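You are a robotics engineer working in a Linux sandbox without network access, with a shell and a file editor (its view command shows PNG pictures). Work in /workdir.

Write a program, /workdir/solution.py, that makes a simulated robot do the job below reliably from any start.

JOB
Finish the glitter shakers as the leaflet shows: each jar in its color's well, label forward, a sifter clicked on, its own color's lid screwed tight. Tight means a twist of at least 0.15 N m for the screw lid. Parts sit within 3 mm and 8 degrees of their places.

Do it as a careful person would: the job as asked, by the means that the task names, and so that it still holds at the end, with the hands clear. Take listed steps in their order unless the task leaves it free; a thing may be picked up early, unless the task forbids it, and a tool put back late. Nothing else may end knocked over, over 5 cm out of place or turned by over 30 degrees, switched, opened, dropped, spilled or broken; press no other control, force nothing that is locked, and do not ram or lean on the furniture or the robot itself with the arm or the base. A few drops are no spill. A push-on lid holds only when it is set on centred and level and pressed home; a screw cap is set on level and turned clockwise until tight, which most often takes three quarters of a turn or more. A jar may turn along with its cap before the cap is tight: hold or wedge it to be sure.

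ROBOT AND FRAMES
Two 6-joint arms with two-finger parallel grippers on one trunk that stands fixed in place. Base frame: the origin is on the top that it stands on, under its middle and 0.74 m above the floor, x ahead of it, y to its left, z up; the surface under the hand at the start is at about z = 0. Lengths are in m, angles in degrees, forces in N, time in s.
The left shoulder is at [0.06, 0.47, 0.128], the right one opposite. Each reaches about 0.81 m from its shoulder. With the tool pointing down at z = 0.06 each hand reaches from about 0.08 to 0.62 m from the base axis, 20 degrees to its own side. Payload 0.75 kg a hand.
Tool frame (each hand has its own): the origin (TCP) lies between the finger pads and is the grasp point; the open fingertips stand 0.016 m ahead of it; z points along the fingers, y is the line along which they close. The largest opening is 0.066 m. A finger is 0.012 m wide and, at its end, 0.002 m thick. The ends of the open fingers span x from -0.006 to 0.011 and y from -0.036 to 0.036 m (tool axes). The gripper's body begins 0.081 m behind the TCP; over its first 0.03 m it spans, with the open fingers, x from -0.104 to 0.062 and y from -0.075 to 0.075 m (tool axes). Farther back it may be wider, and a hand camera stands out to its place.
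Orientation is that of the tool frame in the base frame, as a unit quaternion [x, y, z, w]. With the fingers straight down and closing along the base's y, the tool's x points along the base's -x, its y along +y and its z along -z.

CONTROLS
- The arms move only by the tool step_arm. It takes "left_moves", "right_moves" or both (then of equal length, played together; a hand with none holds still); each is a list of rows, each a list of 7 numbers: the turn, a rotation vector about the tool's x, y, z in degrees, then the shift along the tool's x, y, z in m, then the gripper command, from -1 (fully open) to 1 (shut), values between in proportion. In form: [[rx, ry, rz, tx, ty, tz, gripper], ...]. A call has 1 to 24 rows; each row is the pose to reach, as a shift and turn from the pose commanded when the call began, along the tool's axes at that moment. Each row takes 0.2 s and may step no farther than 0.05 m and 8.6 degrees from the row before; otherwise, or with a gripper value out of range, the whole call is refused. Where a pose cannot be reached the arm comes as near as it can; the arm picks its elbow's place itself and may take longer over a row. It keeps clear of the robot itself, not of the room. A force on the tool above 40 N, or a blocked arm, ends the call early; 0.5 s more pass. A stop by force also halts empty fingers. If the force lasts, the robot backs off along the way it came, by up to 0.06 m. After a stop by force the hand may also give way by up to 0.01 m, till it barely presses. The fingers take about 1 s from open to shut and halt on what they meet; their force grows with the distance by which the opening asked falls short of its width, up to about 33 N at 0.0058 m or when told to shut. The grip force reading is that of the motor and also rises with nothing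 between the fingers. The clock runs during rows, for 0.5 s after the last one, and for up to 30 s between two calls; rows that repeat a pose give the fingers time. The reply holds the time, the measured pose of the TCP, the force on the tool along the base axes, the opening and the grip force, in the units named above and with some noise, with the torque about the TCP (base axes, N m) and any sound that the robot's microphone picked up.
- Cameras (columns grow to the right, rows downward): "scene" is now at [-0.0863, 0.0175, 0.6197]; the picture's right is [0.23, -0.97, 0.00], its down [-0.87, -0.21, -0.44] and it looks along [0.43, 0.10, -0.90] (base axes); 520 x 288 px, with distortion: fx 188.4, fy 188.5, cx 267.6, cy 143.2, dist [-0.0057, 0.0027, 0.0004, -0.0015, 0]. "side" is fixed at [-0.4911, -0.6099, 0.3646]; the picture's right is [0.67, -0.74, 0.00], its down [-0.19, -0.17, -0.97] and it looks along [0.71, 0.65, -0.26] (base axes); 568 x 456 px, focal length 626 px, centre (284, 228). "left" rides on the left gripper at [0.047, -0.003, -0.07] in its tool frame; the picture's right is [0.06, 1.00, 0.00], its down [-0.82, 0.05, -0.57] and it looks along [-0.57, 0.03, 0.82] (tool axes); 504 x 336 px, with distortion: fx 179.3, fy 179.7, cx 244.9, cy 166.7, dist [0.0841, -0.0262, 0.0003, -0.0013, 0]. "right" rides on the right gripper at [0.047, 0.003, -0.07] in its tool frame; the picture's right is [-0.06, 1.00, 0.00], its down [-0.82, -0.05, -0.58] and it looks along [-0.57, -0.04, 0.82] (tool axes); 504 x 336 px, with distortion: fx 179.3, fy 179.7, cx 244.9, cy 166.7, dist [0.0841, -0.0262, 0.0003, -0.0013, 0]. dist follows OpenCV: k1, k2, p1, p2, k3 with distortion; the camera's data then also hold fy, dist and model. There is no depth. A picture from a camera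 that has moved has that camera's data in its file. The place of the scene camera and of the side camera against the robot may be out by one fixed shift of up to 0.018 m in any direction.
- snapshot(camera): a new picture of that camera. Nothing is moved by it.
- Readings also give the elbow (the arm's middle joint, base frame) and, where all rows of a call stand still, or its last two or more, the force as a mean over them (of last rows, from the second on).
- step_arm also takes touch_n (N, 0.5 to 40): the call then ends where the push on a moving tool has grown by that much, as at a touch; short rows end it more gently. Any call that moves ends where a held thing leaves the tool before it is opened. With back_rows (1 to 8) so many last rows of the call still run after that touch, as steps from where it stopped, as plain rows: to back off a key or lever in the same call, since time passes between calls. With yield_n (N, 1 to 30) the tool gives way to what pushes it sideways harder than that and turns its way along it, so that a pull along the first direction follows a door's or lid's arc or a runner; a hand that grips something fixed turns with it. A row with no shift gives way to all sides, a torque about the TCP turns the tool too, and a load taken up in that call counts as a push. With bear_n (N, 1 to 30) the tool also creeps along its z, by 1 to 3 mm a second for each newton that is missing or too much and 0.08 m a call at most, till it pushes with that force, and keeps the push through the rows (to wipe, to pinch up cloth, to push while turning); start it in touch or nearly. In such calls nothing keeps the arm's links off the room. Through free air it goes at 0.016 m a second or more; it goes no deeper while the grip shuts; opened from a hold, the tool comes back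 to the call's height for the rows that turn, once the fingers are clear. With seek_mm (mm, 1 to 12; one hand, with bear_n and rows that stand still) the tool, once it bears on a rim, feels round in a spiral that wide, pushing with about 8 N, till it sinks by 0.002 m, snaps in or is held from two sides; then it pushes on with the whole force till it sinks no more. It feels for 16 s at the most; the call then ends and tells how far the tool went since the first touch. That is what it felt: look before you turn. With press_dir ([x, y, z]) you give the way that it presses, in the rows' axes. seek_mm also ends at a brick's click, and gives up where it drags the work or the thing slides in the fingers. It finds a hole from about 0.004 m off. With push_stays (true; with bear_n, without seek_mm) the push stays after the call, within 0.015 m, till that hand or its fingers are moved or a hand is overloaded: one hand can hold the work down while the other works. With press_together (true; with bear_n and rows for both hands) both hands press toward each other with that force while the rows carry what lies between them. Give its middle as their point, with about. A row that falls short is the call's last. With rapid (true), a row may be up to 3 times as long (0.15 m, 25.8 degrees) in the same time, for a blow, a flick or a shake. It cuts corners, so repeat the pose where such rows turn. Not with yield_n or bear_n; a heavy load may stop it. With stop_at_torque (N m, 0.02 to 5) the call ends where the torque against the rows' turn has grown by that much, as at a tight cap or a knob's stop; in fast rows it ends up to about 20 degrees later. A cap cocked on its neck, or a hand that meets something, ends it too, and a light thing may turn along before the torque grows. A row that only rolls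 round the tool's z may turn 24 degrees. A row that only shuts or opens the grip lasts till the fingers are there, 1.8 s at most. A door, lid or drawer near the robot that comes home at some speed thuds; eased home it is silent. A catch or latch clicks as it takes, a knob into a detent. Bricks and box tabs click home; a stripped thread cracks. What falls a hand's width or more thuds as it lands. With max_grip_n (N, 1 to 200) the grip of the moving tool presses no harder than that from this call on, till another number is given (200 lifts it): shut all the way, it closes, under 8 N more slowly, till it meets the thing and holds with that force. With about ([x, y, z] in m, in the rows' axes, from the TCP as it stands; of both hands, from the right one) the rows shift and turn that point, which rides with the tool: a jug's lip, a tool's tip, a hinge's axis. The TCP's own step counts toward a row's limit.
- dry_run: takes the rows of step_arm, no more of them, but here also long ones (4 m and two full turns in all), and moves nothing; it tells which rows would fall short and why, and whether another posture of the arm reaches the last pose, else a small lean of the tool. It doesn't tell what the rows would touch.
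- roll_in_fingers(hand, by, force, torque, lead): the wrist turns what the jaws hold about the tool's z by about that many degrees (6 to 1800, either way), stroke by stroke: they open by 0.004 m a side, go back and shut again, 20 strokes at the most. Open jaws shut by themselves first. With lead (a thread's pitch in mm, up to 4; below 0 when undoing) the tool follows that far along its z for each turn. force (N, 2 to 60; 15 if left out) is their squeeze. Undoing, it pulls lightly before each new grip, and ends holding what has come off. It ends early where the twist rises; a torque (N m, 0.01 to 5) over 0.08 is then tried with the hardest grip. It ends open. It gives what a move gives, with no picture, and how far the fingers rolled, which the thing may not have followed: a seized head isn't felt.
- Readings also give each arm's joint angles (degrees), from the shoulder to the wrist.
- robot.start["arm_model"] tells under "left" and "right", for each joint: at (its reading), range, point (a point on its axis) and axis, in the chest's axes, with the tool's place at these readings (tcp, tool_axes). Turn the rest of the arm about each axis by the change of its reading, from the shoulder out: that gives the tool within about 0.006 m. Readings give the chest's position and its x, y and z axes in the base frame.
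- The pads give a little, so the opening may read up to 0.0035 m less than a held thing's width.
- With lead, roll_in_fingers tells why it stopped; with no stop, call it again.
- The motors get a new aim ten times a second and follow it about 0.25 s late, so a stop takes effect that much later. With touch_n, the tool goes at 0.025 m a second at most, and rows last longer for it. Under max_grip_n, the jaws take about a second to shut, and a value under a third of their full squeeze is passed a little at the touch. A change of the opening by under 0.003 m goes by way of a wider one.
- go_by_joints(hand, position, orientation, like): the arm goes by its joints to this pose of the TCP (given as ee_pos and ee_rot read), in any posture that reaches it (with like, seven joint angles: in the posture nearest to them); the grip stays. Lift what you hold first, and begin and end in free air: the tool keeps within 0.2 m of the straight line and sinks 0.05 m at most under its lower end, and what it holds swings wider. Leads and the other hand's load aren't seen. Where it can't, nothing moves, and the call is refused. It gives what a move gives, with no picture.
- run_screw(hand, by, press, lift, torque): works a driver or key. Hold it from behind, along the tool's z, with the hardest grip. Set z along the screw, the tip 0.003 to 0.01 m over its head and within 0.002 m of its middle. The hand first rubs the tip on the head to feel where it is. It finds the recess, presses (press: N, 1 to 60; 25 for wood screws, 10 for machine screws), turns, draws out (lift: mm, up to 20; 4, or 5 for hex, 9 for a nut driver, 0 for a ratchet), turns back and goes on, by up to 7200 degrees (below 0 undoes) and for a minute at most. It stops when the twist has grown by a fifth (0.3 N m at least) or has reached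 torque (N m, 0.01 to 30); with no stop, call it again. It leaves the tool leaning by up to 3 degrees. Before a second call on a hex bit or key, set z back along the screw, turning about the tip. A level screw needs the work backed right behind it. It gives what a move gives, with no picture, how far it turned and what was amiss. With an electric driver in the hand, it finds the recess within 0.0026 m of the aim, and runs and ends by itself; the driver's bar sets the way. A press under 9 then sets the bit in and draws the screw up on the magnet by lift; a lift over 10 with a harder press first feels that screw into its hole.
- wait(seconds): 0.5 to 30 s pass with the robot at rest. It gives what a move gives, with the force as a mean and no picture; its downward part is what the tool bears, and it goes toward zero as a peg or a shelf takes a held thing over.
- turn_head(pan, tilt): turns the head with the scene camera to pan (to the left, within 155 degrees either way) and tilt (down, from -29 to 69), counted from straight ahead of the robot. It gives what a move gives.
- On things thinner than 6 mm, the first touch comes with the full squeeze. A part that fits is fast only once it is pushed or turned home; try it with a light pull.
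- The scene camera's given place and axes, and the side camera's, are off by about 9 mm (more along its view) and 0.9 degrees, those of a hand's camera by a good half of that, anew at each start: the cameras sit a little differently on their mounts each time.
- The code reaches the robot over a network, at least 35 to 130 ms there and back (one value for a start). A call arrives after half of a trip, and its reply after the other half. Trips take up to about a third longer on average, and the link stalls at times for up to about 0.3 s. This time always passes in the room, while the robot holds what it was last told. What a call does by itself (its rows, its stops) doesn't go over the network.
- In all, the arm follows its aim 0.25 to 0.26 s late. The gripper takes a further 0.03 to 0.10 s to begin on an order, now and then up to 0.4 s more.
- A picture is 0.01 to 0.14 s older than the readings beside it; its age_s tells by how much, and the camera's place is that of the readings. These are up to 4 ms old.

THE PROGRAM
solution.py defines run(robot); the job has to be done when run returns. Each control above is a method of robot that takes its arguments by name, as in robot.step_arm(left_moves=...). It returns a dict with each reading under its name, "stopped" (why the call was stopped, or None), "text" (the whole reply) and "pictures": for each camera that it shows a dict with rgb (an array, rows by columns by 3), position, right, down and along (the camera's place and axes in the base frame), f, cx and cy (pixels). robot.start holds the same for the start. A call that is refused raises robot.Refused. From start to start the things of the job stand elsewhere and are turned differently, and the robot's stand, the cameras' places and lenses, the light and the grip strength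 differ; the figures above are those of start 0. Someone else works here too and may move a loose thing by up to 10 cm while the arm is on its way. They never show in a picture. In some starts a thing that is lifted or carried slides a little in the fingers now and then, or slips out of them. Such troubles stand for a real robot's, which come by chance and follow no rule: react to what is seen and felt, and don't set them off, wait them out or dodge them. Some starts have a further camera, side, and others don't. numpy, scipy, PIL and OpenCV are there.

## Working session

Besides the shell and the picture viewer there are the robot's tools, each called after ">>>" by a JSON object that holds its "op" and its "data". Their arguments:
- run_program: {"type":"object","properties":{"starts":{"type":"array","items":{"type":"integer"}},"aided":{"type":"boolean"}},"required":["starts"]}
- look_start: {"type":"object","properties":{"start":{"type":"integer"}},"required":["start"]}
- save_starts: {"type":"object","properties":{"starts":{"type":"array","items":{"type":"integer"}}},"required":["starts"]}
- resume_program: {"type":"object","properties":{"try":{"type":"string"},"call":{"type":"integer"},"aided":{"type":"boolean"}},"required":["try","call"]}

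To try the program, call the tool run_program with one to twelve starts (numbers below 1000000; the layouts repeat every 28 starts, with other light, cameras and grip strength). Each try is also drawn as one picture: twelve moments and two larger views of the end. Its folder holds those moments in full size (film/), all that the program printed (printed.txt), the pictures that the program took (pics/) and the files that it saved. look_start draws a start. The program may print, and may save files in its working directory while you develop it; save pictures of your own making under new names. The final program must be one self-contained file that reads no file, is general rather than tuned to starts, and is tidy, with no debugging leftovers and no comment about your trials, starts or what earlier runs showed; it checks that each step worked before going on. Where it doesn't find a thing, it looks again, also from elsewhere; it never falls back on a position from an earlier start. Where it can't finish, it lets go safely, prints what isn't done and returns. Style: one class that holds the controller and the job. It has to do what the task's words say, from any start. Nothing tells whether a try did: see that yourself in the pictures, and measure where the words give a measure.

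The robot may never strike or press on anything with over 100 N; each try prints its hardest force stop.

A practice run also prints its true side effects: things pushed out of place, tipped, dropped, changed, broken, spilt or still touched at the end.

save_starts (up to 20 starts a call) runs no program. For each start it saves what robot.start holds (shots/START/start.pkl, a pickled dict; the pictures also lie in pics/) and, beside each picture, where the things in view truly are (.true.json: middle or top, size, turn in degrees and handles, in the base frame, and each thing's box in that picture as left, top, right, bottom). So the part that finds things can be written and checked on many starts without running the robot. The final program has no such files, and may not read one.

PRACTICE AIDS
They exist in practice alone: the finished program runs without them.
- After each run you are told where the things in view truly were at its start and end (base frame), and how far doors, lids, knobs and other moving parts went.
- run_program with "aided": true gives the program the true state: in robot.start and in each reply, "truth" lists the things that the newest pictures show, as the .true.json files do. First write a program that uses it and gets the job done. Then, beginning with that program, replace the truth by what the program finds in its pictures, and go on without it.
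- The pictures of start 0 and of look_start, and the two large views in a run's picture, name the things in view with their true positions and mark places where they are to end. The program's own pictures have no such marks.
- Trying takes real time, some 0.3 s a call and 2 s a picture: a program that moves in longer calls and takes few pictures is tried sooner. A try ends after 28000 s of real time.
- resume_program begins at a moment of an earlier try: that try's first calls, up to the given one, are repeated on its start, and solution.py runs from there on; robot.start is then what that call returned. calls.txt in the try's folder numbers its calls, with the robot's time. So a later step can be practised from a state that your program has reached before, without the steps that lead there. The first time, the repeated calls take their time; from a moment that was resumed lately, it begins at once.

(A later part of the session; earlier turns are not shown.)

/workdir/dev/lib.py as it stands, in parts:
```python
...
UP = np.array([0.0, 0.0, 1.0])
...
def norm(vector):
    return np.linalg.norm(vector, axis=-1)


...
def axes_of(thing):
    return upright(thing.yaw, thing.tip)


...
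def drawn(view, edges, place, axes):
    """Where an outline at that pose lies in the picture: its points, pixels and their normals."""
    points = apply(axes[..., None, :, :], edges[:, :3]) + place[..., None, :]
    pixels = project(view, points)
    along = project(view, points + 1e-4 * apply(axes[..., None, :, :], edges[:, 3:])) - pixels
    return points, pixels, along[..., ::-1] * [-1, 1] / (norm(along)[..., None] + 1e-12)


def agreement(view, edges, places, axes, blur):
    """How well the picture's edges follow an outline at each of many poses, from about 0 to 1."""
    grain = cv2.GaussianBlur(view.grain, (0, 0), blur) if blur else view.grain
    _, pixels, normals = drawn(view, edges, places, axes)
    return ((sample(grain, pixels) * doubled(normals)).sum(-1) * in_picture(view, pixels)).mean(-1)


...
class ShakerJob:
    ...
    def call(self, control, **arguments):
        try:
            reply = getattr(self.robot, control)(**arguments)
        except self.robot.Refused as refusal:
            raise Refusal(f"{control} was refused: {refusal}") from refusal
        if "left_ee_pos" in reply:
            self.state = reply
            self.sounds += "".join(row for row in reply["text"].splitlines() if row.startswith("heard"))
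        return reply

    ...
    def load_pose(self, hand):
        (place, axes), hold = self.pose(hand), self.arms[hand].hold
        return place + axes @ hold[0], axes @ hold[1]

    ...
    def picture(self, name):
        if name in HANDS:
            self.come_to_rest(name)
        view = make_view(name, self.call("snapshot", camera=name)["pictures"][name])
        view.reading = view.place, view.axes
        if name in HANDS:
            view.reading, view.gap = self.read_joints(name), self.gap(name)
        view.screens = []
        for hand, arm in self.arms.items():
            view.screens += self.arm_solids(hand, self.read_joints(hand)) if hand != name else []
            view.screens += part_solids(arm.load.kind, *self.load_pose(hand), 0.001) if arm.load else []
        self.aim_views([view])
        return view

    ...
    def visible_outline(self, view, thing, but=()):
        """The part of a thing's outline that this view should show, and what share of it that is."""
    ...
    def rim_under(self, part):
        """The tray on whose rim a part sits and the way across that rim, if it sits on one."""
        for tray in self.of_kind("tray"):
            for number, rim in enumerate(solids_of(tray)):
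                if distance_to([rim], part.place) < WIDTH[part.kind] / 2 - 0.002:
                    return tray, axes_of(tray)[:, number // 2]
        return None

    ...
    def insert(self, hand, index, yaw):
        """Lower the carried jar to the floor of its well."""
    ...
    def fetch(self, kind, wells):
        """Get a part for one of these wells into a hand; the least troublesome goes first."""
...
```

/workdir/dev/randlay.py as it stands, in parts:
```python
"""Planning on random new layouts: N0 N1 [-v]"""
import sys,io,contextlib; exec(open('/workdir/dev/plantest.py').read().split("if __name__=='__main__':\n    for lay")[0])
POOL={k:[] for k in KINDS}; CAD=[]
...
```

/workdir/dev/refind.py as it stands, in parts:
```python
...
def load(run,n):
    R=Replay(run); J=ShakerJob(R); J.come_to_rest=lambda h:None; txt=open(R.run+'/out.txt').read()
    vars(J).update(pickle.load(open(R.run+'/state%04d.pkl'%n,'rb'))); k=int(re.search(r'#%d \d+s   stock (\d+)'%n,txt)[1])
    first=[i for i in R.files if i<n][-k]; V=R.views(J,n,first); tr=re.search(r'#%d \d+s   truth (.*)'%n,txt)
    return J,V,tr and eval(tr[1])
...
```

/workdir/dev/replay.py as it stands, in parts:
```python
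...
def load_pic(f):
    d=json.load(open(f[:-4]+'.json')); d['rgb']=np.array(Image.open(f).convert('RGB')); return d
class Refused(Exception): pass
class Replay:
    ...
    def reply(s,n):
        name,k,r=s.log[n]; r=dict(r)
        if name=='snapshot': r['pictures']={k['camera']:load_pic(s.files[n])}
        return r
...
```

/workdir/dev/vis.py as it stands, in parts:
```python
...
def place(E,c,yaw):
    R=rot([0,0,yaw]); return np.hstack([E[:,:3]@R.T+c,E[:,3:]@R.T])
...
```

```bash
cd /workdir && export OMP_NUM_THREADS=1 && cat > dev/seq.py <<'E'
"""Replay a run call by call from a saved state."""
import sys; sys.path.insert(0,'/workdir/dev')
from lib import *; from replay import *
np.set_printoptions(precision=2,suppress=True,linewidth=200)
class Seq(Replay):
    def __getattr__(s,name):
        def f(**k):
            if s.log[s.n][0]!=name: raise StopIteration('%d: %s vs %s'%(s.n+1,name,s.log[s.n][0]))
            s.n+=1
            if isinstance(s.log[s.n-1][2],str): raise Refused(s.log[s.n-1][2])
            return s.reply(s.n-1)
        return f
    def snapshot(s,camera): return s.__getattr__('snapshot')()
def at(run,n,cls=ShakerJob):
    R=Seq(run); J=cls(R); vars(J).update(pickle.load(open(R.run+'/state%04d.pkl'%n,'rb'))); R.n=n
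    J.state=next(r for _,_,r in R.log[n-1::-1] if not isinstance(r,str) and 'left_ee_pos' in r); return J
E
cat > dev/t25.py <<'E'
from seq import *
import os
ims=[]
class T(ShakerJob):
    def sticks(self,hand,part):
        tray, view = self.rim_under(part)[0], self.picture(hand)
        edges = self.visible_outline(view, tray)[0]
        edges = edges[norm(edges[:, :3] - (part.place - tray.place) @ axes_of(tray)) < 0.12]
        lifts = np.linspace(0, self.load_pose(hand)[0][2] - part.place[2], 12)
        print(len(edges),lifts[-1],agreement(view, edges, tray.place + np.outer(lifts, UP), axes_of(tray), 1))
        im=cv2.resize(load_pic(self.robot.files[self.robot.n-1])['rgb'],None,fx=1.5,fy=1.5)
        for l,c in((0,(255,0,0)),(lifts[-1],(0,255,0))):
            for p in drawn(view,edges,tray.place+UP*l,axes_of(tray))[1]: cv2.circle(im,tuple(((p+.5)*1.5-.5).round().astype(int)),1,c,-1)
        ims.append(im); raise StopIteration
for run in('023_start272','023_start244','023_start300','022_start272'):
    n=min(int(f[-8:-4]) for f in glob.glob(f'/workdir/runs/{run}/state*.pkl')); J=at(run,n,T)
    for a in J.arms.values(): a.out=getattr(a,'out',False)
    J.arms[J.working].out=True
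    try: J.fetch('sifter',[0])
    except StopIteration as e: print(run,e)
cv2.imwrite('/workdir/tmp/a.png',np.vstack([np.hstack(ims[:2]),np.hstack((ims*2)[2:4])])[...,::-1])
E
cd dev && python3 t25.py; cd ..; sed -n '/^def agreement/,/^def best_place/p' parts/p2_vision.py; grep -n '"tray"' parts/p2_vision.py; sed -n '/^def outline/,/^def /p' parts/p2_vision.py
```

```text
10 0.013948428152450093 [0.43 0.54 0.74 0.86 0.86 0.78 0.66 0.71 0.81 0.85 0.84 0.69]
023_start272 
9 0.015445747918462802 [0.48 0.51 0.53 0.62 0.75 0.79 0.78 0.68 0.72 0.87 0.93 0.85]
023_start244 
7 0.0161743260125668 [0.51 0.53 0.53 0.53 0.61 0.79 0.85 0.82 0.67 0.77 0.85 0.71]
023_start300 
9 0.01436390510569403 [0.52 0.52 0.54 0.69 0.82 0.85 0.82 0.74 0.81 0.93 0.96 0.9 ]
022_start272 
def agreement(view, edges, places, axes, blur):
    """How well the picture's edges follow an outline at each of many poses, from about 0 to 1."""
    grain = cv2.GaussianBlur(view.grain, (0, 0), blur) if blur else view.grain
    _, pixels, normals = drawn(view, edges, places, axes)
    return ((sample(grain, pixels) * doubled(normals)).sum(-1) * in_picture(view, pixels)).mean(-1)


def nearest_edges(view, pixels, normals, reach):
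    """Along each normal, the offset of the clearest colour step within reach, and its strength."""
    steps = np.arange(-reach - 1, reach + 1.01, 0.5)
    across = pixels[:, None] + steps[:, None] * normals[:, None]
    along = normals[:, None, ::-1] * [-1, 1]
    profile = sum(sample(view.smooth, across + k * along) for k in (-1, 0, 1)) / 3
    slope = norm(profile[:, 2:] - profile[:, :-2])
    before, here, after = slope[:, :-2], slope[:, 1:-1], slope[:, 2:]
    merit = np.where((here >= after) & (here > before), np.sqrt(here) * np.exp(-0.5 * (steps[2:-2] / reach) ** 2), 0)
    best = (np.arange(len(pixels)), merit.argmax(1))
    shift = (before - after)[best] / np.minimum((before - 2 * here + after)[best], -1e-6)
    return steps[2:-2][best[1]] + 0.25 * np.clip(shift, -1, 1), np.where(merit[best] > 0, here[best], 0)


def fit_outline(view, edges, place, axes, doubt, reaches=(3, 2, 1.5, 1.5)):
    """Move an outline onto the picture's edges, by about doubt (shift and turn) at most.

    Gives the pose, the share of the outline that found an edge, and what the picture alone says
    about the pose as weights and pull: a further change d costs d.weights.d - 2 pull.d.
    """
    stiffness = np.diag(1 / np.r_[doubt, 0.2] ** 2)
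    moved = np.zeros(7)
    for reach in reaches:
        _, pixels, normals = drawn(view, edges, place, axes)
        offsets, strength = nearest_edges(view, pixels, normals, reach)
        targets = pixels + offsets[:, None] * normals
        trust = in_picture(view, pixels) * strength**2 / (strength**2 + 5**2)
        for _ in range(3):
            points = edges[:, :3] @ axes.T + place
            pixels = project(view, points)
            misses = ((targets - pixels) * normals).sum(1) - moved[6]
            slopes = ((project(view, points + 1e-5 * np.eye(3)[:, None]) - pixels) * normals).sum(2).T / 1e-5
            slopes = np.c_[slopes, np.cross(points - place, slopes), np.ones(len(points))]
            weighted = slopes.T * trust / (1 + (misses / (0.4 * reach)) ** 2) ** 2 / 0.4**2
            weights, pull = weighted @ slopes, weighted @ misses
            step = np.linalg.solve(weights + stiffness, pull - stiffness @ moved)
            place, axes, moved = place + step[:3], rotation(step[3:6]) @ axes, moved + step
    pull = pull - weights @ step
    bloom = weights[:6, 6] / (weights[6, 6] + stiffness[6, 6])
    share = np.mean((np.abs(misses) < 0.8) & (trust > 0.35))
    return Record(place=place, axes=axes, share=share, merit=(share + agreement(view, edges, place, axes, 0)) / 2,
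                  weights=weights[:6, :6] - np.outer(bloom, weights[6, :6]),
                  pull=pull[:6] - bloom * (pull[6] - stiffness[6, 6] * moved[6]))


def best_place(view, edges, place, axes, reach):
147:    if thing.kind == "tray":
def outline(thing, eye):
    """The edges by which a thing is known, in its own frame, seen from eye in that frame."""
    if thing.kind == "caddy":
        wells = [rectangle(WELL_HALF, WELL_HALF, CADDY[2], 0.006, well_offset(k)[0]) * REVERSED
                 for k in range(4)]
        return np.vstack([rectangle(*CADDY, 0.007)] + wells)
    if thing.kind == "tray":
        edges = rectangle(*thing.half, TRAY_RIM - 0.0005, 0.012)
        edges[np.cross(eye - edges[:, :3], edges[:, 3:])[:, 2] > 0, 2] = 0.003
        return edges
    if thing.kind == "leaflet":
        foot, top = SHEET
        return loop([foot * [-1, 1, 1], foot, top, top * [-1, 1, 1]], 0.012)
    if thing.kind == "jar":
        return silhouette("jar", eye)
    radius, height = RADIUS[thing.kind], HEIGHT[thing.kind]
    if thing.tip == ON_SIDE:
        face = ring(radius, height if eye[2] > 0 else 0)
        crease = (face[:, :2] @ eye[:2] > radius**2) & (abs(eye[2] - height / 2) > 0.02)
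        return np.vstack([silhouette(thing.kind, eye), face[crease]])
    return ring(radius, height) if thing.tip == UPRIGHT else ring(radius, 0) * REVERSED


def finger_corners(gap, side, length):
```

View /workdir/tmp/a.png

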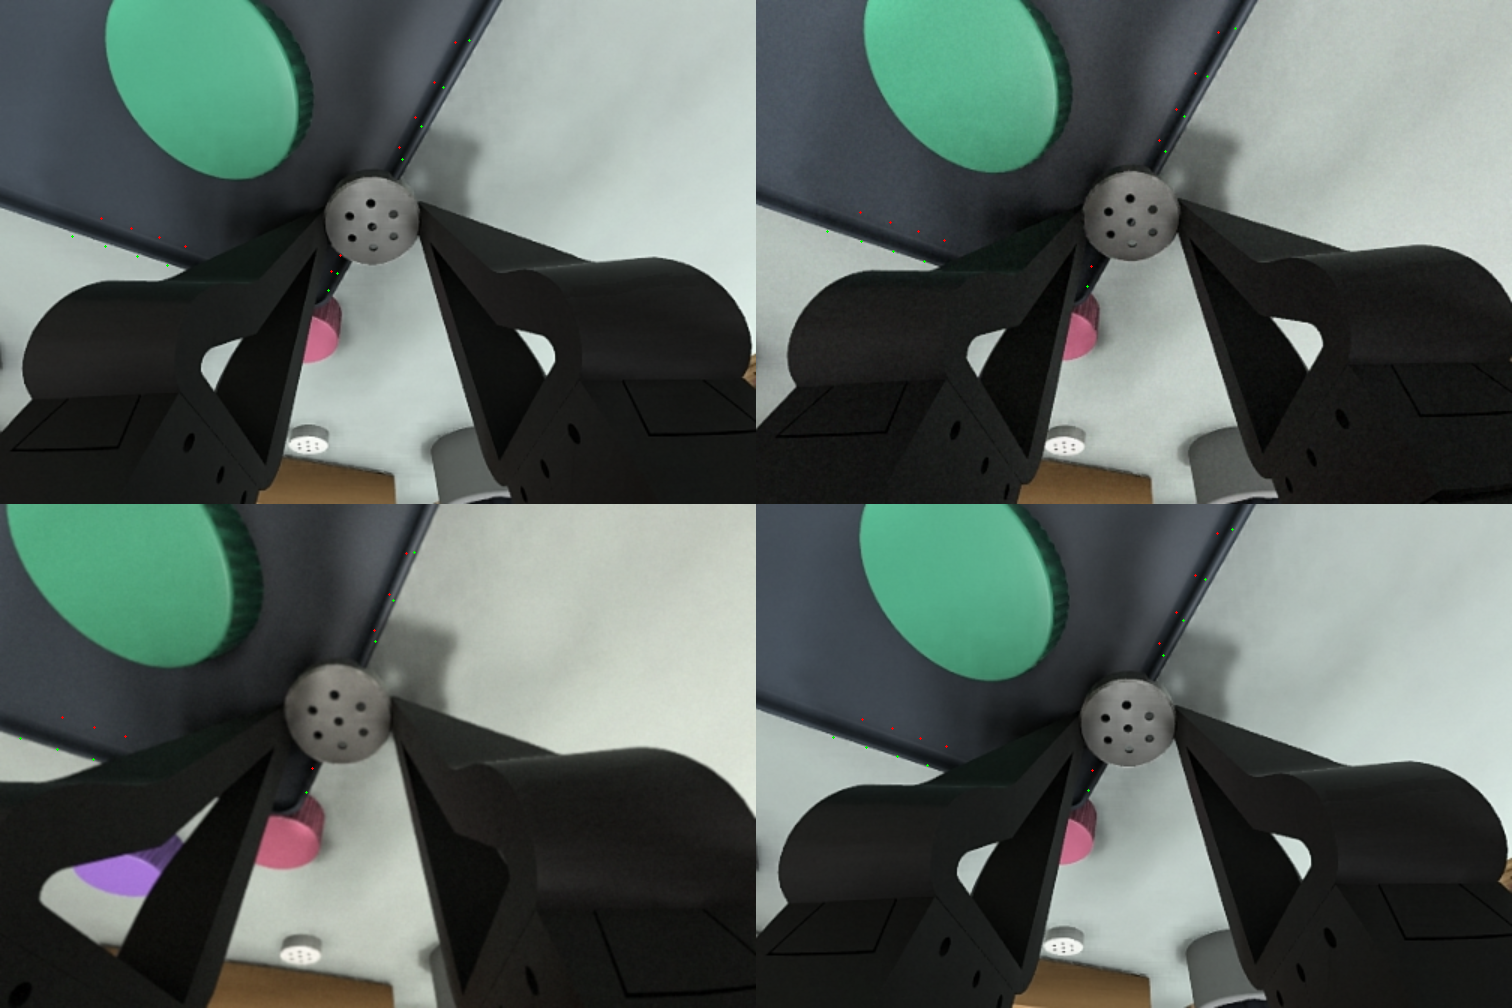

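```bash
cd /workdir && wc -l parts/*.py && cat dev/t25.py && grep -n "def sticks" -A60 parts/p7_look.py
```

```text
   104 parts/p0_head.py
   244 parts/p1_geom.py
   263 parts/p2_vision.py
   123 parts/p3_find.py
   405 parts/p4_core.py
   200 parts/p5_survey.py
   252 parts/p6_plan.py
   132 parts/p7_look.py
   268 parts/p8_steps.py
   146 parts/p9_job.py
  2137 total
from seq import *
import os
ims=[]
class T(ShakerJob):
    def sticks(self,hand,part):
        tray, view = self.rim_under(part)[0], self.picture(hand)
        edges = self.visible_outline(view, tray)[0]
        edges = edges[norm(edges[:, :3] - (part.place - tray.place) @ axes_of(tray)) < 0.12]
        lifts = np.linspace(0, self.load_pose(hand)[0][2] - part.place[2], 12)
        print(len(edges),lifts[-1],agreement(view, edges, tray.place + np.outer(lifts, UP), axes_of(tray), 1))
        im=cv2.resize(load_pic(self.robot.files[self.robot.n-1])['rgb'],None,fx=1.5,fy=1.5)
        for l,c in((0,(255,0,0)),(lifts[-1],(0,255,0))):
            for p in drawn(view,edges,tray.place+UP*l,axes_of(tray))[1]: cv2.circle(im,tuple(((p+.5)*1.5-.5).round().astype(int)),1,c,-1)
        ims.append(im); raise StopIteration
for run in('023_start272','023_start244','023_start300','022_start272'):
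    n=min(int(f[-8:-4]) for f in glob.glob(f'/workdir/runs/{run}/state*.pkl')); J=at(run,n,T)
    for a in J.arms.values(): a.out=getattr(a,'out',False)
    J.arms[J.working].out=True
    try: J.fetch('sifter',[0])
    except StopIteration as e: print(run,e)
cv2.imwrite('/workdir/tmp/a.png',np.vstack([np.hstack(ims[:2]),np.hstack((ims*2)[2:4])])[...,::-1])
50:    def sticks(self, hand, part):
51-        """Whether a hollow part that sat on a tray's rim has stayed down or has brought the tray up with it."""
52-        if part.kind == "jar" or not self.rim_under(part):
53-            return False
54-        tray, view = self.rim_under(part)[0], self.picture(hand)
55-        edges = self.visible_outline(view, tray)[0]
56-        edges = edges[norm(edges[:, :3] - (part.place - tray.place) @ axes_of(tray)) < 0.12]
57-        lifts = np.linspace(0, self.load_pose(hand)[0][2] - part.place[2], 12)
58-        if lifts[-1] < 0.007 or not len(edges):
59-            return lifts[-1] < 0.007
60-        return np.argmax(agreement(view, edges, tray.place + np.outer(lifts, UP), axes_of(tray), 1)) > 5
61-
62-    def look_for_label(self, jar):
63-        """Look at a jar's sides until it is clear which one bears the label."""
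64-        jar.inspected = True
65-        yaws = jar.yaw + np.pi / 2 + np.tile(np.arange(12) * np.pi / 6, 2)
66-        places = jar.place + UP * 0.135 - heading(yaws) * np.repeat([0.1, 0.05], 12)[:, None]
67-        poses = [(hand, place, axes) for hand in HANDS for place, axes in zip(places, downward(yaws))
68-                 if self.clearance(hand, place, axes, self.gap(hand)) > 0.015]
69-        outward = heading(jar.yaw + np.arange(-1, 3) * np.pi / 2)
70-        patches = jar.place + outward * JAR_HALF + UP * np.array([0.0175, 0.05])[:, None, None]
71-
72-        def gain(pose):
73-            eye = self.camera_on(*pose)[0]
74-            facing = ((eye - patches[1]) * outward).sum(1) / norm(eye - patches[1])
75-            seen = ~hidden(eye, patches, self.obstacles([jar, *self.of_kind("tray")])).any(0)
76-            doubtful = jar.label > jar.label.max() - 0.36
77-            return np.clip(facing - 0.2, 0, 0.2) @ (seen & doubtful) - 0.05 * norm(pose[1] - self.pose(pose[0])[0])
78-
79-        for _ in range(4):
80-            poses.sort(key=gain)
81-            if self.label_turn(jar) is not None or not poses or gain(poses[-1]) < 0:
82-                break
83-            hand, *pose = poses.pop()
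84-            view = self.view_from(hand, pose)
85-            if not self.locate(view, jar, 0.012):
86-                self.miss(jar)
87-            self.read_label(view, jar)
88-
89-    def look_round(self, spot):
90-        """Look at the table round a spot from several sides and bring the model up to date."""
91-        hand = min(HANDS, key=lambda hand: (not self.arms[hand].load, norm(spot - SHOULDER[hand])))
92-        arm, out = self.arms[hand], spot - SHOULDER[hand]
93-        inward, radius = -SIDE[hand] * bearing(out) / DEG, norm(out[:2])
94-        poses = [station(hand, inward + aside, np.clip(radius + farther, 0.2, 0.44), wrist, 0.19)
95-                 for aside, farther, wrist in ((0, 0.05, 160), (-8, 0, 90), (0, -0.05, 0), (8, 0, -90))]
96-        views = [self.view_from(hand, pose) for pose in poses
97-                 if self.clearance(hand, *pose, OPEN, load=arm.load and (arm.load.kind, arm.hold)) > 0.01]
98-        self.take_stock(views, np.clip(spot[:2] + np.array([[-0.2], [0.2]]), *TABLE))
99-
100-    def search(self):
101-        """Look the whole table over again, from other places each time."""
102-        self.searches += 1
103-        height, aside = ((0.24, -20), (0.18, -10), (0.15, 6))[self.searches % 3]
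104-        views = [self.overview(aside)]
105-        for hand in HANDS:
106-            views += self.sweep(hand, height, aside)
107-        self.take_stock(views, TABLE)
108-
109-    def take_stock(self, views, region):
110-        """Check the model against new views: what has moved is found again, what has gone is forgotten."""
```

```bash
cd /workdir && cat parts/p8*.py | head -c 30000
```

```text
    # -- Handling the parts --------------------------------------------------------------------

    def lower(self, hand, place, axes, heights):
        """Bring the tool down to these heights over a pose until it is held up; gives its height then."""
        for height in heights:
            self.reach(hand, place + UP * height, axes, free=False)
            if self.pose(hand)[0][2] - place[2] > height + 0.002:
                self.come_to_rest(hand)
            left = self.pose(hand)[0][2] - place[2]
            if left > height + 0.004:
                break
        return left

    def shut_on(self, hand, kind):
        """Shut the fingers; True if they then hold something of that kind's width."""
        self.relax(hand)
        self.set_gap(hand, 0)
        return -0.003 < self.gap(hand) - GRIPPED[kind] < 0.0015

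    def approach(self, part, grip):
        """Bring the open fingers round a part; False if a close look shows that this grip no longer suits."""
        hand, hover = grip.hand, HOVER[part.kind]
        self.set_gap(hand, grip.gap)
        place, axes = self.grip_pose(grip, part)
        view = self.view_from(hand, (place + UP * hover, axes))
        if not self.locate(view, part, 0.016):
            part.spoilt.append(grip)
            self.miss(part)
        if self.is_wrong_way_up(view, part):
            over = resting(part.kind, UPSIDE_DOWN - part.tip, self.floor_under(part), part.yaw)
            self.set_place(part, over.place, over.yaw, over.tip, 0.003)
            return False
        for thing in self.of_kind("tray") + self.loose_parts():
            if thing is not part and distance_to(solids_of(thing), middle_of(part)) < 0.04:
                self.locate(view, thing, 0.005)
        place, axes = self.grip_pose(grip, part)
        if self.grip_room(hand, part, place, axes, grip.gap) < 0:
            return False
        self.settle(hand, place + UP * hover * 0.8, axes, within=0.001)
        part.spoilt.append(grip)
        left = self.lower(hand, place, axes, [hover * 0.35, 0.001])
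        if left > 0.007 or left > 0.004 and self.lower(hand, place, axes, [-0.003]) > 0.004:
            raise Trouble(f"the fingers met something on their way down to the {part.kind}", part.place)
        self.settle(hand, place, axes, within=0.0005)
        return True

    def take(self, part, grip):
        """Pick a part up."""
        hand, arm = grip.hand, self.arms[grip.hand]
        if not self.approach(part, grip):
            return
        here, frame = self.pose(hand)
        if not self.shut_on(hand, part.kind):
            self.set_gap(hand, grip.gap)
            raise Trouble(f"the fingers didn't get a good hold of the {part.kind}", part.place)
        if part.caught:
            self.hold_tray_down(OTHER[hand], grip.prop)
            self.pull_loose(hand, min(2 + 20 * grip.prop.leverage, 13))
            self.push_off(part, grip)
            raise Trouble(f"the {part.kind} had to be worked off a tray's rim", part.place)
        arm.load, arm.hold = part, ((part.place - here) @ frame * [1, 0, 1], grip.hold[1])
        arm.pressed, arm.balked = False, False
        part.label, part.spoilt = np.roll(part.label, -round(grip.turn / (np.pi / 2))), []
        self.rise(hand, 0.015)
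        part.caught = self.sticks(hand, part)
        if part.caught:
            self.lower(hand, here, frame, [0.007, 0])
            self.release(hand, part.place, part.yaw + grip.turn, part.tip)
            raise Trouble(f"a {part.kind} sticks on a tray's rim", part.place)

    def hold_tray_down(self, hand, prop):
        self.arms[hand].out = True
        self.set_gap(hand, 0)
        self.cross(hand, prop.way[-1], prop.axes)
        self.glide(hand, prop.way[0] + UP * 0.008, prop.axes, 0.015)
        for depth in np.arange(0, 0.05, 0.005):
            self.reach(hand, prop.way[0] - UP * depth, prop.axes, free=False)
            if self.upward_force(hand) > 21:
                break

    def pull_loose(self, hand, force):
        """Keep a steady pull on what the fingers grip until it gives."""
        (place, axes), lead, pull = self.pose(hand), 0.0, 0.0
        for _ in range(90):
            if pull < force:
                lead += 0.0015
                self.reach(hand, place + UP * lead, axes, free=False)
            self.command(hand, self.arms[hand].aim, "wait", seconds=2)
            before, pull = pull, -self.upward_force(hand)
            if pull < before - 2.5 or lead > (0.004 if pull < 6 else 0.025):
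                break

    def push_off(self, part, grip):
        """Open the fingers round a loosened part and sweep it off its rim, to the side with more room."""
        hand = grip.hand
        self.relax(hand)
        self.set_gap(hand, WIDTH[part.kind] + 0.008)
        place, axes = self.pose(hand)
        place[2] = TRAY_RIM + 0.003 - TIP * axes[2, 2]
        shifts = np.outer([1, -1], axes[:, 1] * [1, 1, 0]) * (WIDTH[part.kind] / 2 + 0.016)
        others = [part, *self.of_kind("tray")]
        shift = shifts[self.clearance(hand, place + shifts, np.tile(axes, (2, 1, 1)), self.gap(hand), others).argmax()]
        self.reach(hand, place, axes, free=False)
        self.drive(hand, place + np.outer(np.linspace(0.05, 1, 20), shift), np.tile(axes, (20, 1, 1)))
        self.forget(part)

    def drag(self, part, hand, place, axes, shift):
        """Draw a part out of a corner with the shut fingertips on its top."""
        before = part.place
        self.locate(self.view_from(hand, (place + UP * 0.04, axes)), part, 0.012)
        place = place + (part.place - before) * [1, 1, 0]
        self.set_gap(hand, 0)
        self.settle(hand, place + UP * 0.015, axes, within=0.001)
        if self.lower(hand, place, axes, [0.005, -0.004]) < 0.005:
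            self.drive(hand, place - UP * 0.004 + np.outer(np.linspace(0.1, 1, 10), shift), np.tile(axes, (10, 1, 1)))
            self.set_place(part, part.place + shift, part.yaw, part.tip)
        self.rise(hand, 0.04)

    def release(self, hand, place, yaw, tip=UPRIGHT, seat=None):
        arm, part = self.arms[hand], self.arms[hand].load
        self.relax(hand)
        arm.load, part.seat, part.inspected, part.missed, self.leeway = None, seat, False, 0, 0.0
        self.set_place(part, place, yaw, tip, 0.003)
        self.set_gap(hand, WIDTH[part.kind] + 0.009)

    def stand(self, hand, stood):
        """Set the carried part down as planned. Held up early at a second spot too, it has slid in the fingers."""
        arm = self.arms[hand]
        self.see_load(self.view_from(hand, tool_for(arm.hold, stood.place + UP * 0.035, axes_of(stood))))
        heights = [0.026, 0.018, 0.01, 0.004, -0.002]
        if self.lower(hand, *tool_for(arm.hold, stood.place, axes_of(stood)), heights) > 0.005 and not arm.balked:
            arm.balked = True
            self.heaps.append(cylinder(middle_of(stood) * [1, 1, 0], 0.02, 0.02))
            raise Trouble(f"something is in the way of the {stood.kind}", stood.place)
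        self.release(hand, stood.place, stood.yaw, stood.tip)
        self.rise(hand, HOVER[stood.kind])

    def line_up(self, hand, index, yaw):
        """Look at the carried part and at its well, jar or sifter; gives the tool's pose where they meet."""
        arm, part = self.arms[hand], self.arms[hand].load
        under = self.caddy if part.kind == "jar" else self.seated(KINDS[KINDS.index(part.kind) - 1], index)
        place, axes = tool_for(arm.hold, self.seat_of(part.kind, index), upright(yaw))
        peeks = [self.raised(hand, place + axes @ np.add(PEEK[part.kind], [0, aside, 0]), axes, 0) for aside in (0, 0.06, -0.06)]
        peeks.sort(key=lambda pose: self.clearance(hand, *pose, self.gap(hand), load=(part.kind, arm.hold)) < 0.004)
        for pose in peeks[:2]:
            view = self.view_from(hand, pose)
            self.see_load(view)
            if self.locate(view, under, 0.005):
                break
            self.check_furniture([view], self.caddy)
            if self.locate(view, under, 0.012):
                break
        else:
            self.miss(under)
        if part.kind == "jar":
            return tool_for(arm.hold, self.seat_of("jar", index) + UP * WELL_DEPTH, upright(self.home_yaws(part)[0]))
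        return tool_for(arm.hold, under.place + UP * HEIGHT[under.kind], upright(yaw))

    def engage(self, hand, index, yaw):
        """Lower the carried part a little way into or over its seat, feeling round if it stands on the rim."""
        arm = self.arms[hand]
        place, axes = self.line_up(hand, index, yaw)
        self.travel(hand, *self.raised(hand, place + UP * 0.018, axes, 0))
        self.reach(hand, *self.raised(hand, place + UP * 0.011, axes, 0))
        arm.pressed, self.sounds = True, ""
        for spot in place + PROBES @ axes.T:
            self.settle(hand, spot + UP * 0.005, axes, arm.hold[0], 0.0005)
            if all(self.lower(hand, spot, axes, [-depth]) < 0.0025 - depth for depth in (0.003, 0.006)):
                return spot, axes
            self.reach(hand, spot + UP * 0.007, axes, free=False)
        raise Trouble(f"the {arm.load.kind} keeps standing on the rim of its seat", self.caddy.place)

    def insert(self, hand, index, yaw):
        """Lower the carried jar to the floor of its well."""
        jar = self.arms[hand].load
        place, axes = self.engage(hand, index, yaw)
        if self.lower(hand, place, axes, [-0.013, -0.021, -0.002 - WELL_DEPTH]) > 0.005 - WELL_DEPTH:
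            raise Trouble(f"the {jar.colour} jar didn't go into its well", self.caddy.place)
        self.release(hand, self.seat_of("jar", index), self.home_yaws(jar)[0], seat=index)
        jar.home = True
        self.rise(hand, HOVER["jar"])

    def click_on(self, hand, index, yaw):
        """Press the carried sifter onto a jar until it snaps, and a little more."""
        sifter = self.arms[hand].load
        place, axes = self.engage(hand, index, yaw)
        for depth in np.arange(0.009, 0.025, 0.003):
            snapped = "snap" in self.sounds
            left = self.lower(hand, place, axes, [-depth])
            if snapped or left + depth > 0.009:
                break
        if "snap" not in self.sounds:
            raise Trouble(f"the sifter didn't click onto the {COLOURS[index]} jar", self.caddy.place)
        self.release(hand, self.seat_of("sifter", index), yaw, seat=index)
        sifter.home = True
        self.rise(hand, HOVER["sifter"])

    def set_on(self, hand, index, yaw):
        """Set the carried lid over the sifter onto its jar's thread."""
        place, axes = self.engage(hand, index, yaw)
        if self.lower(hand, place, axes, [-0.011, -0.017]) > -0.009:
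            raise Trouble(f"the {COLOURS[index]} lid didn't go onto its jar", self.caddy.place)
        self.release(hand, self.load_pose(hand)[0], yaw, seat=index)

    def roll(self, hand, angle, pace, sink=0.0, **stop):
        """Roll the wrist alone, in steps of about that pace, while the tool sinks by that much."""
        arm = self.arms[hand]
        share = np.linspace(0, 1, int(abs(angle) / pace) + 2)[1:]
        rows = np.outer(share, [0, 0, angle / DEG, 0, 0, sink, 0]) + np.eye(7)[6] * arm.grip
        place, axes = forward(arm.aim)[:2]
        aim = inverse(place + axes[:, 2] * sink, axes @ turn(2, angle))
        arm.way[5] = np.sign(angle)
        return self.command(hand, aim, "step_arm", **{hand + "_moves": rows.tolist()}, **stop)

    def wrist_range(self, hand, lid):
        """How far the wrist can roll back and on from where it is, with the fingers round a lid."""
        place, axes = self.pose(hand)
        now = self.read_joints(hand)[5]
        stack = [thing for thing in self.things if thing.seat == lid.seat]
        ends = []
        for end in (JOINT_LOW[5] + 3 * DEG, JOINT_HIGH[5] - 3 * DEG):
            angles = np.linspace(0, end - now, 30)
            room = self.clearance(hand, np.tile(place, (30, 1)), axes @ turn(2, angles), WIDTH["lid"] + 0.009, stack)
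            ends.append(angles[max(np.argmax(np.r_[room < min(0.005, room[0]), True]) - 1, 0)])
        return ends

    def stroke(self, hand, lid, sense):
        """Grip a lid afresh and turn it on (1) or off (-1) as far as the wrist goes; True if it resists twice running."""
        back, on = self.wrist_range(hand, lid)
        self.roll(hand, back if sense > 0 else on, 23 * DEG)
        self.settle(hand, lid.place + UP * (TIP + GRIP_HEIGHTS["lid"][0]), downward(yaw_of(self.pose(hand)[1])))
        if not self.shut_on(hand, "lid"):
            raise Trouble(f"the fingers didn't get a good hold of the {lid.colour} lid", lid.place)
        height, left, stops = self.pose(hand)[0][2], on - back, 0
        while left > 20 * DEG and stops < 2:
            if stops or left == on - back:
                place, axes = self.pose(hand)
                self.reach(hand, place - UP * 0.003, axes, free=False)
            start, angle = self.read_joints(hand)[5], sense * left / np.ceil(left / (92 * DEG))
            stopped = self.roll(hand, angle, 4 * DEG, LEAD * angle, stop_at_torque=TIGHT * (1 if sense > 0 else 1.5))["stopped"]
            turned = abs(self.read_joints(hand)[5] - start)
            left, lid.turned = left - max(turned, 5 * DEG), lid.turned + sense * turned
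            stops = 0 if not stopped else stops + 1 if turned < 15 * DEG else 1
        self.relax(hand)
        self.set_place(lid, lid.place + UP * (self.pose(hand)[0][2] - height), lid.yaw, doubt=0.002)
        self.set_gap(hand, WIDTH["lid"] + 0.009)
        return stops == 2

    def screw(self, hand, lid):
        """Screw a lid tight while the square well holds its jar. One that resists too soon is cocked and starts anew."""
        for _ in range(8):
            if self.stroke(hand, lid, 1):
                if lid.turned > LEAST_TURN:
                    lid.home = True
                    return self.rise(hand, HOVER["lid"])
                self.stroke(hand, lid, -1)
                lid.turned = 0.0
        raise Trouble(f"the {lid.colour} lid doesn't get tight", lid.place)

    def return_to(self, lid):
        """Go on with a lid that sits on its jar but isn't tight."""
        self.tries["lid", lid.seat] += 4
        grips = [grip for hand in HANDS for grip in self.grips(hand, lid, [0])]
        grip = max(grips, key=lambda grip: grip.merit, default=None)
        if grip and self.approach(lid, grip):
            self.set_gap(grip.hand, WIDTH["lid"] + 0.009)
            self.screw(grip.hand, lid)
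```

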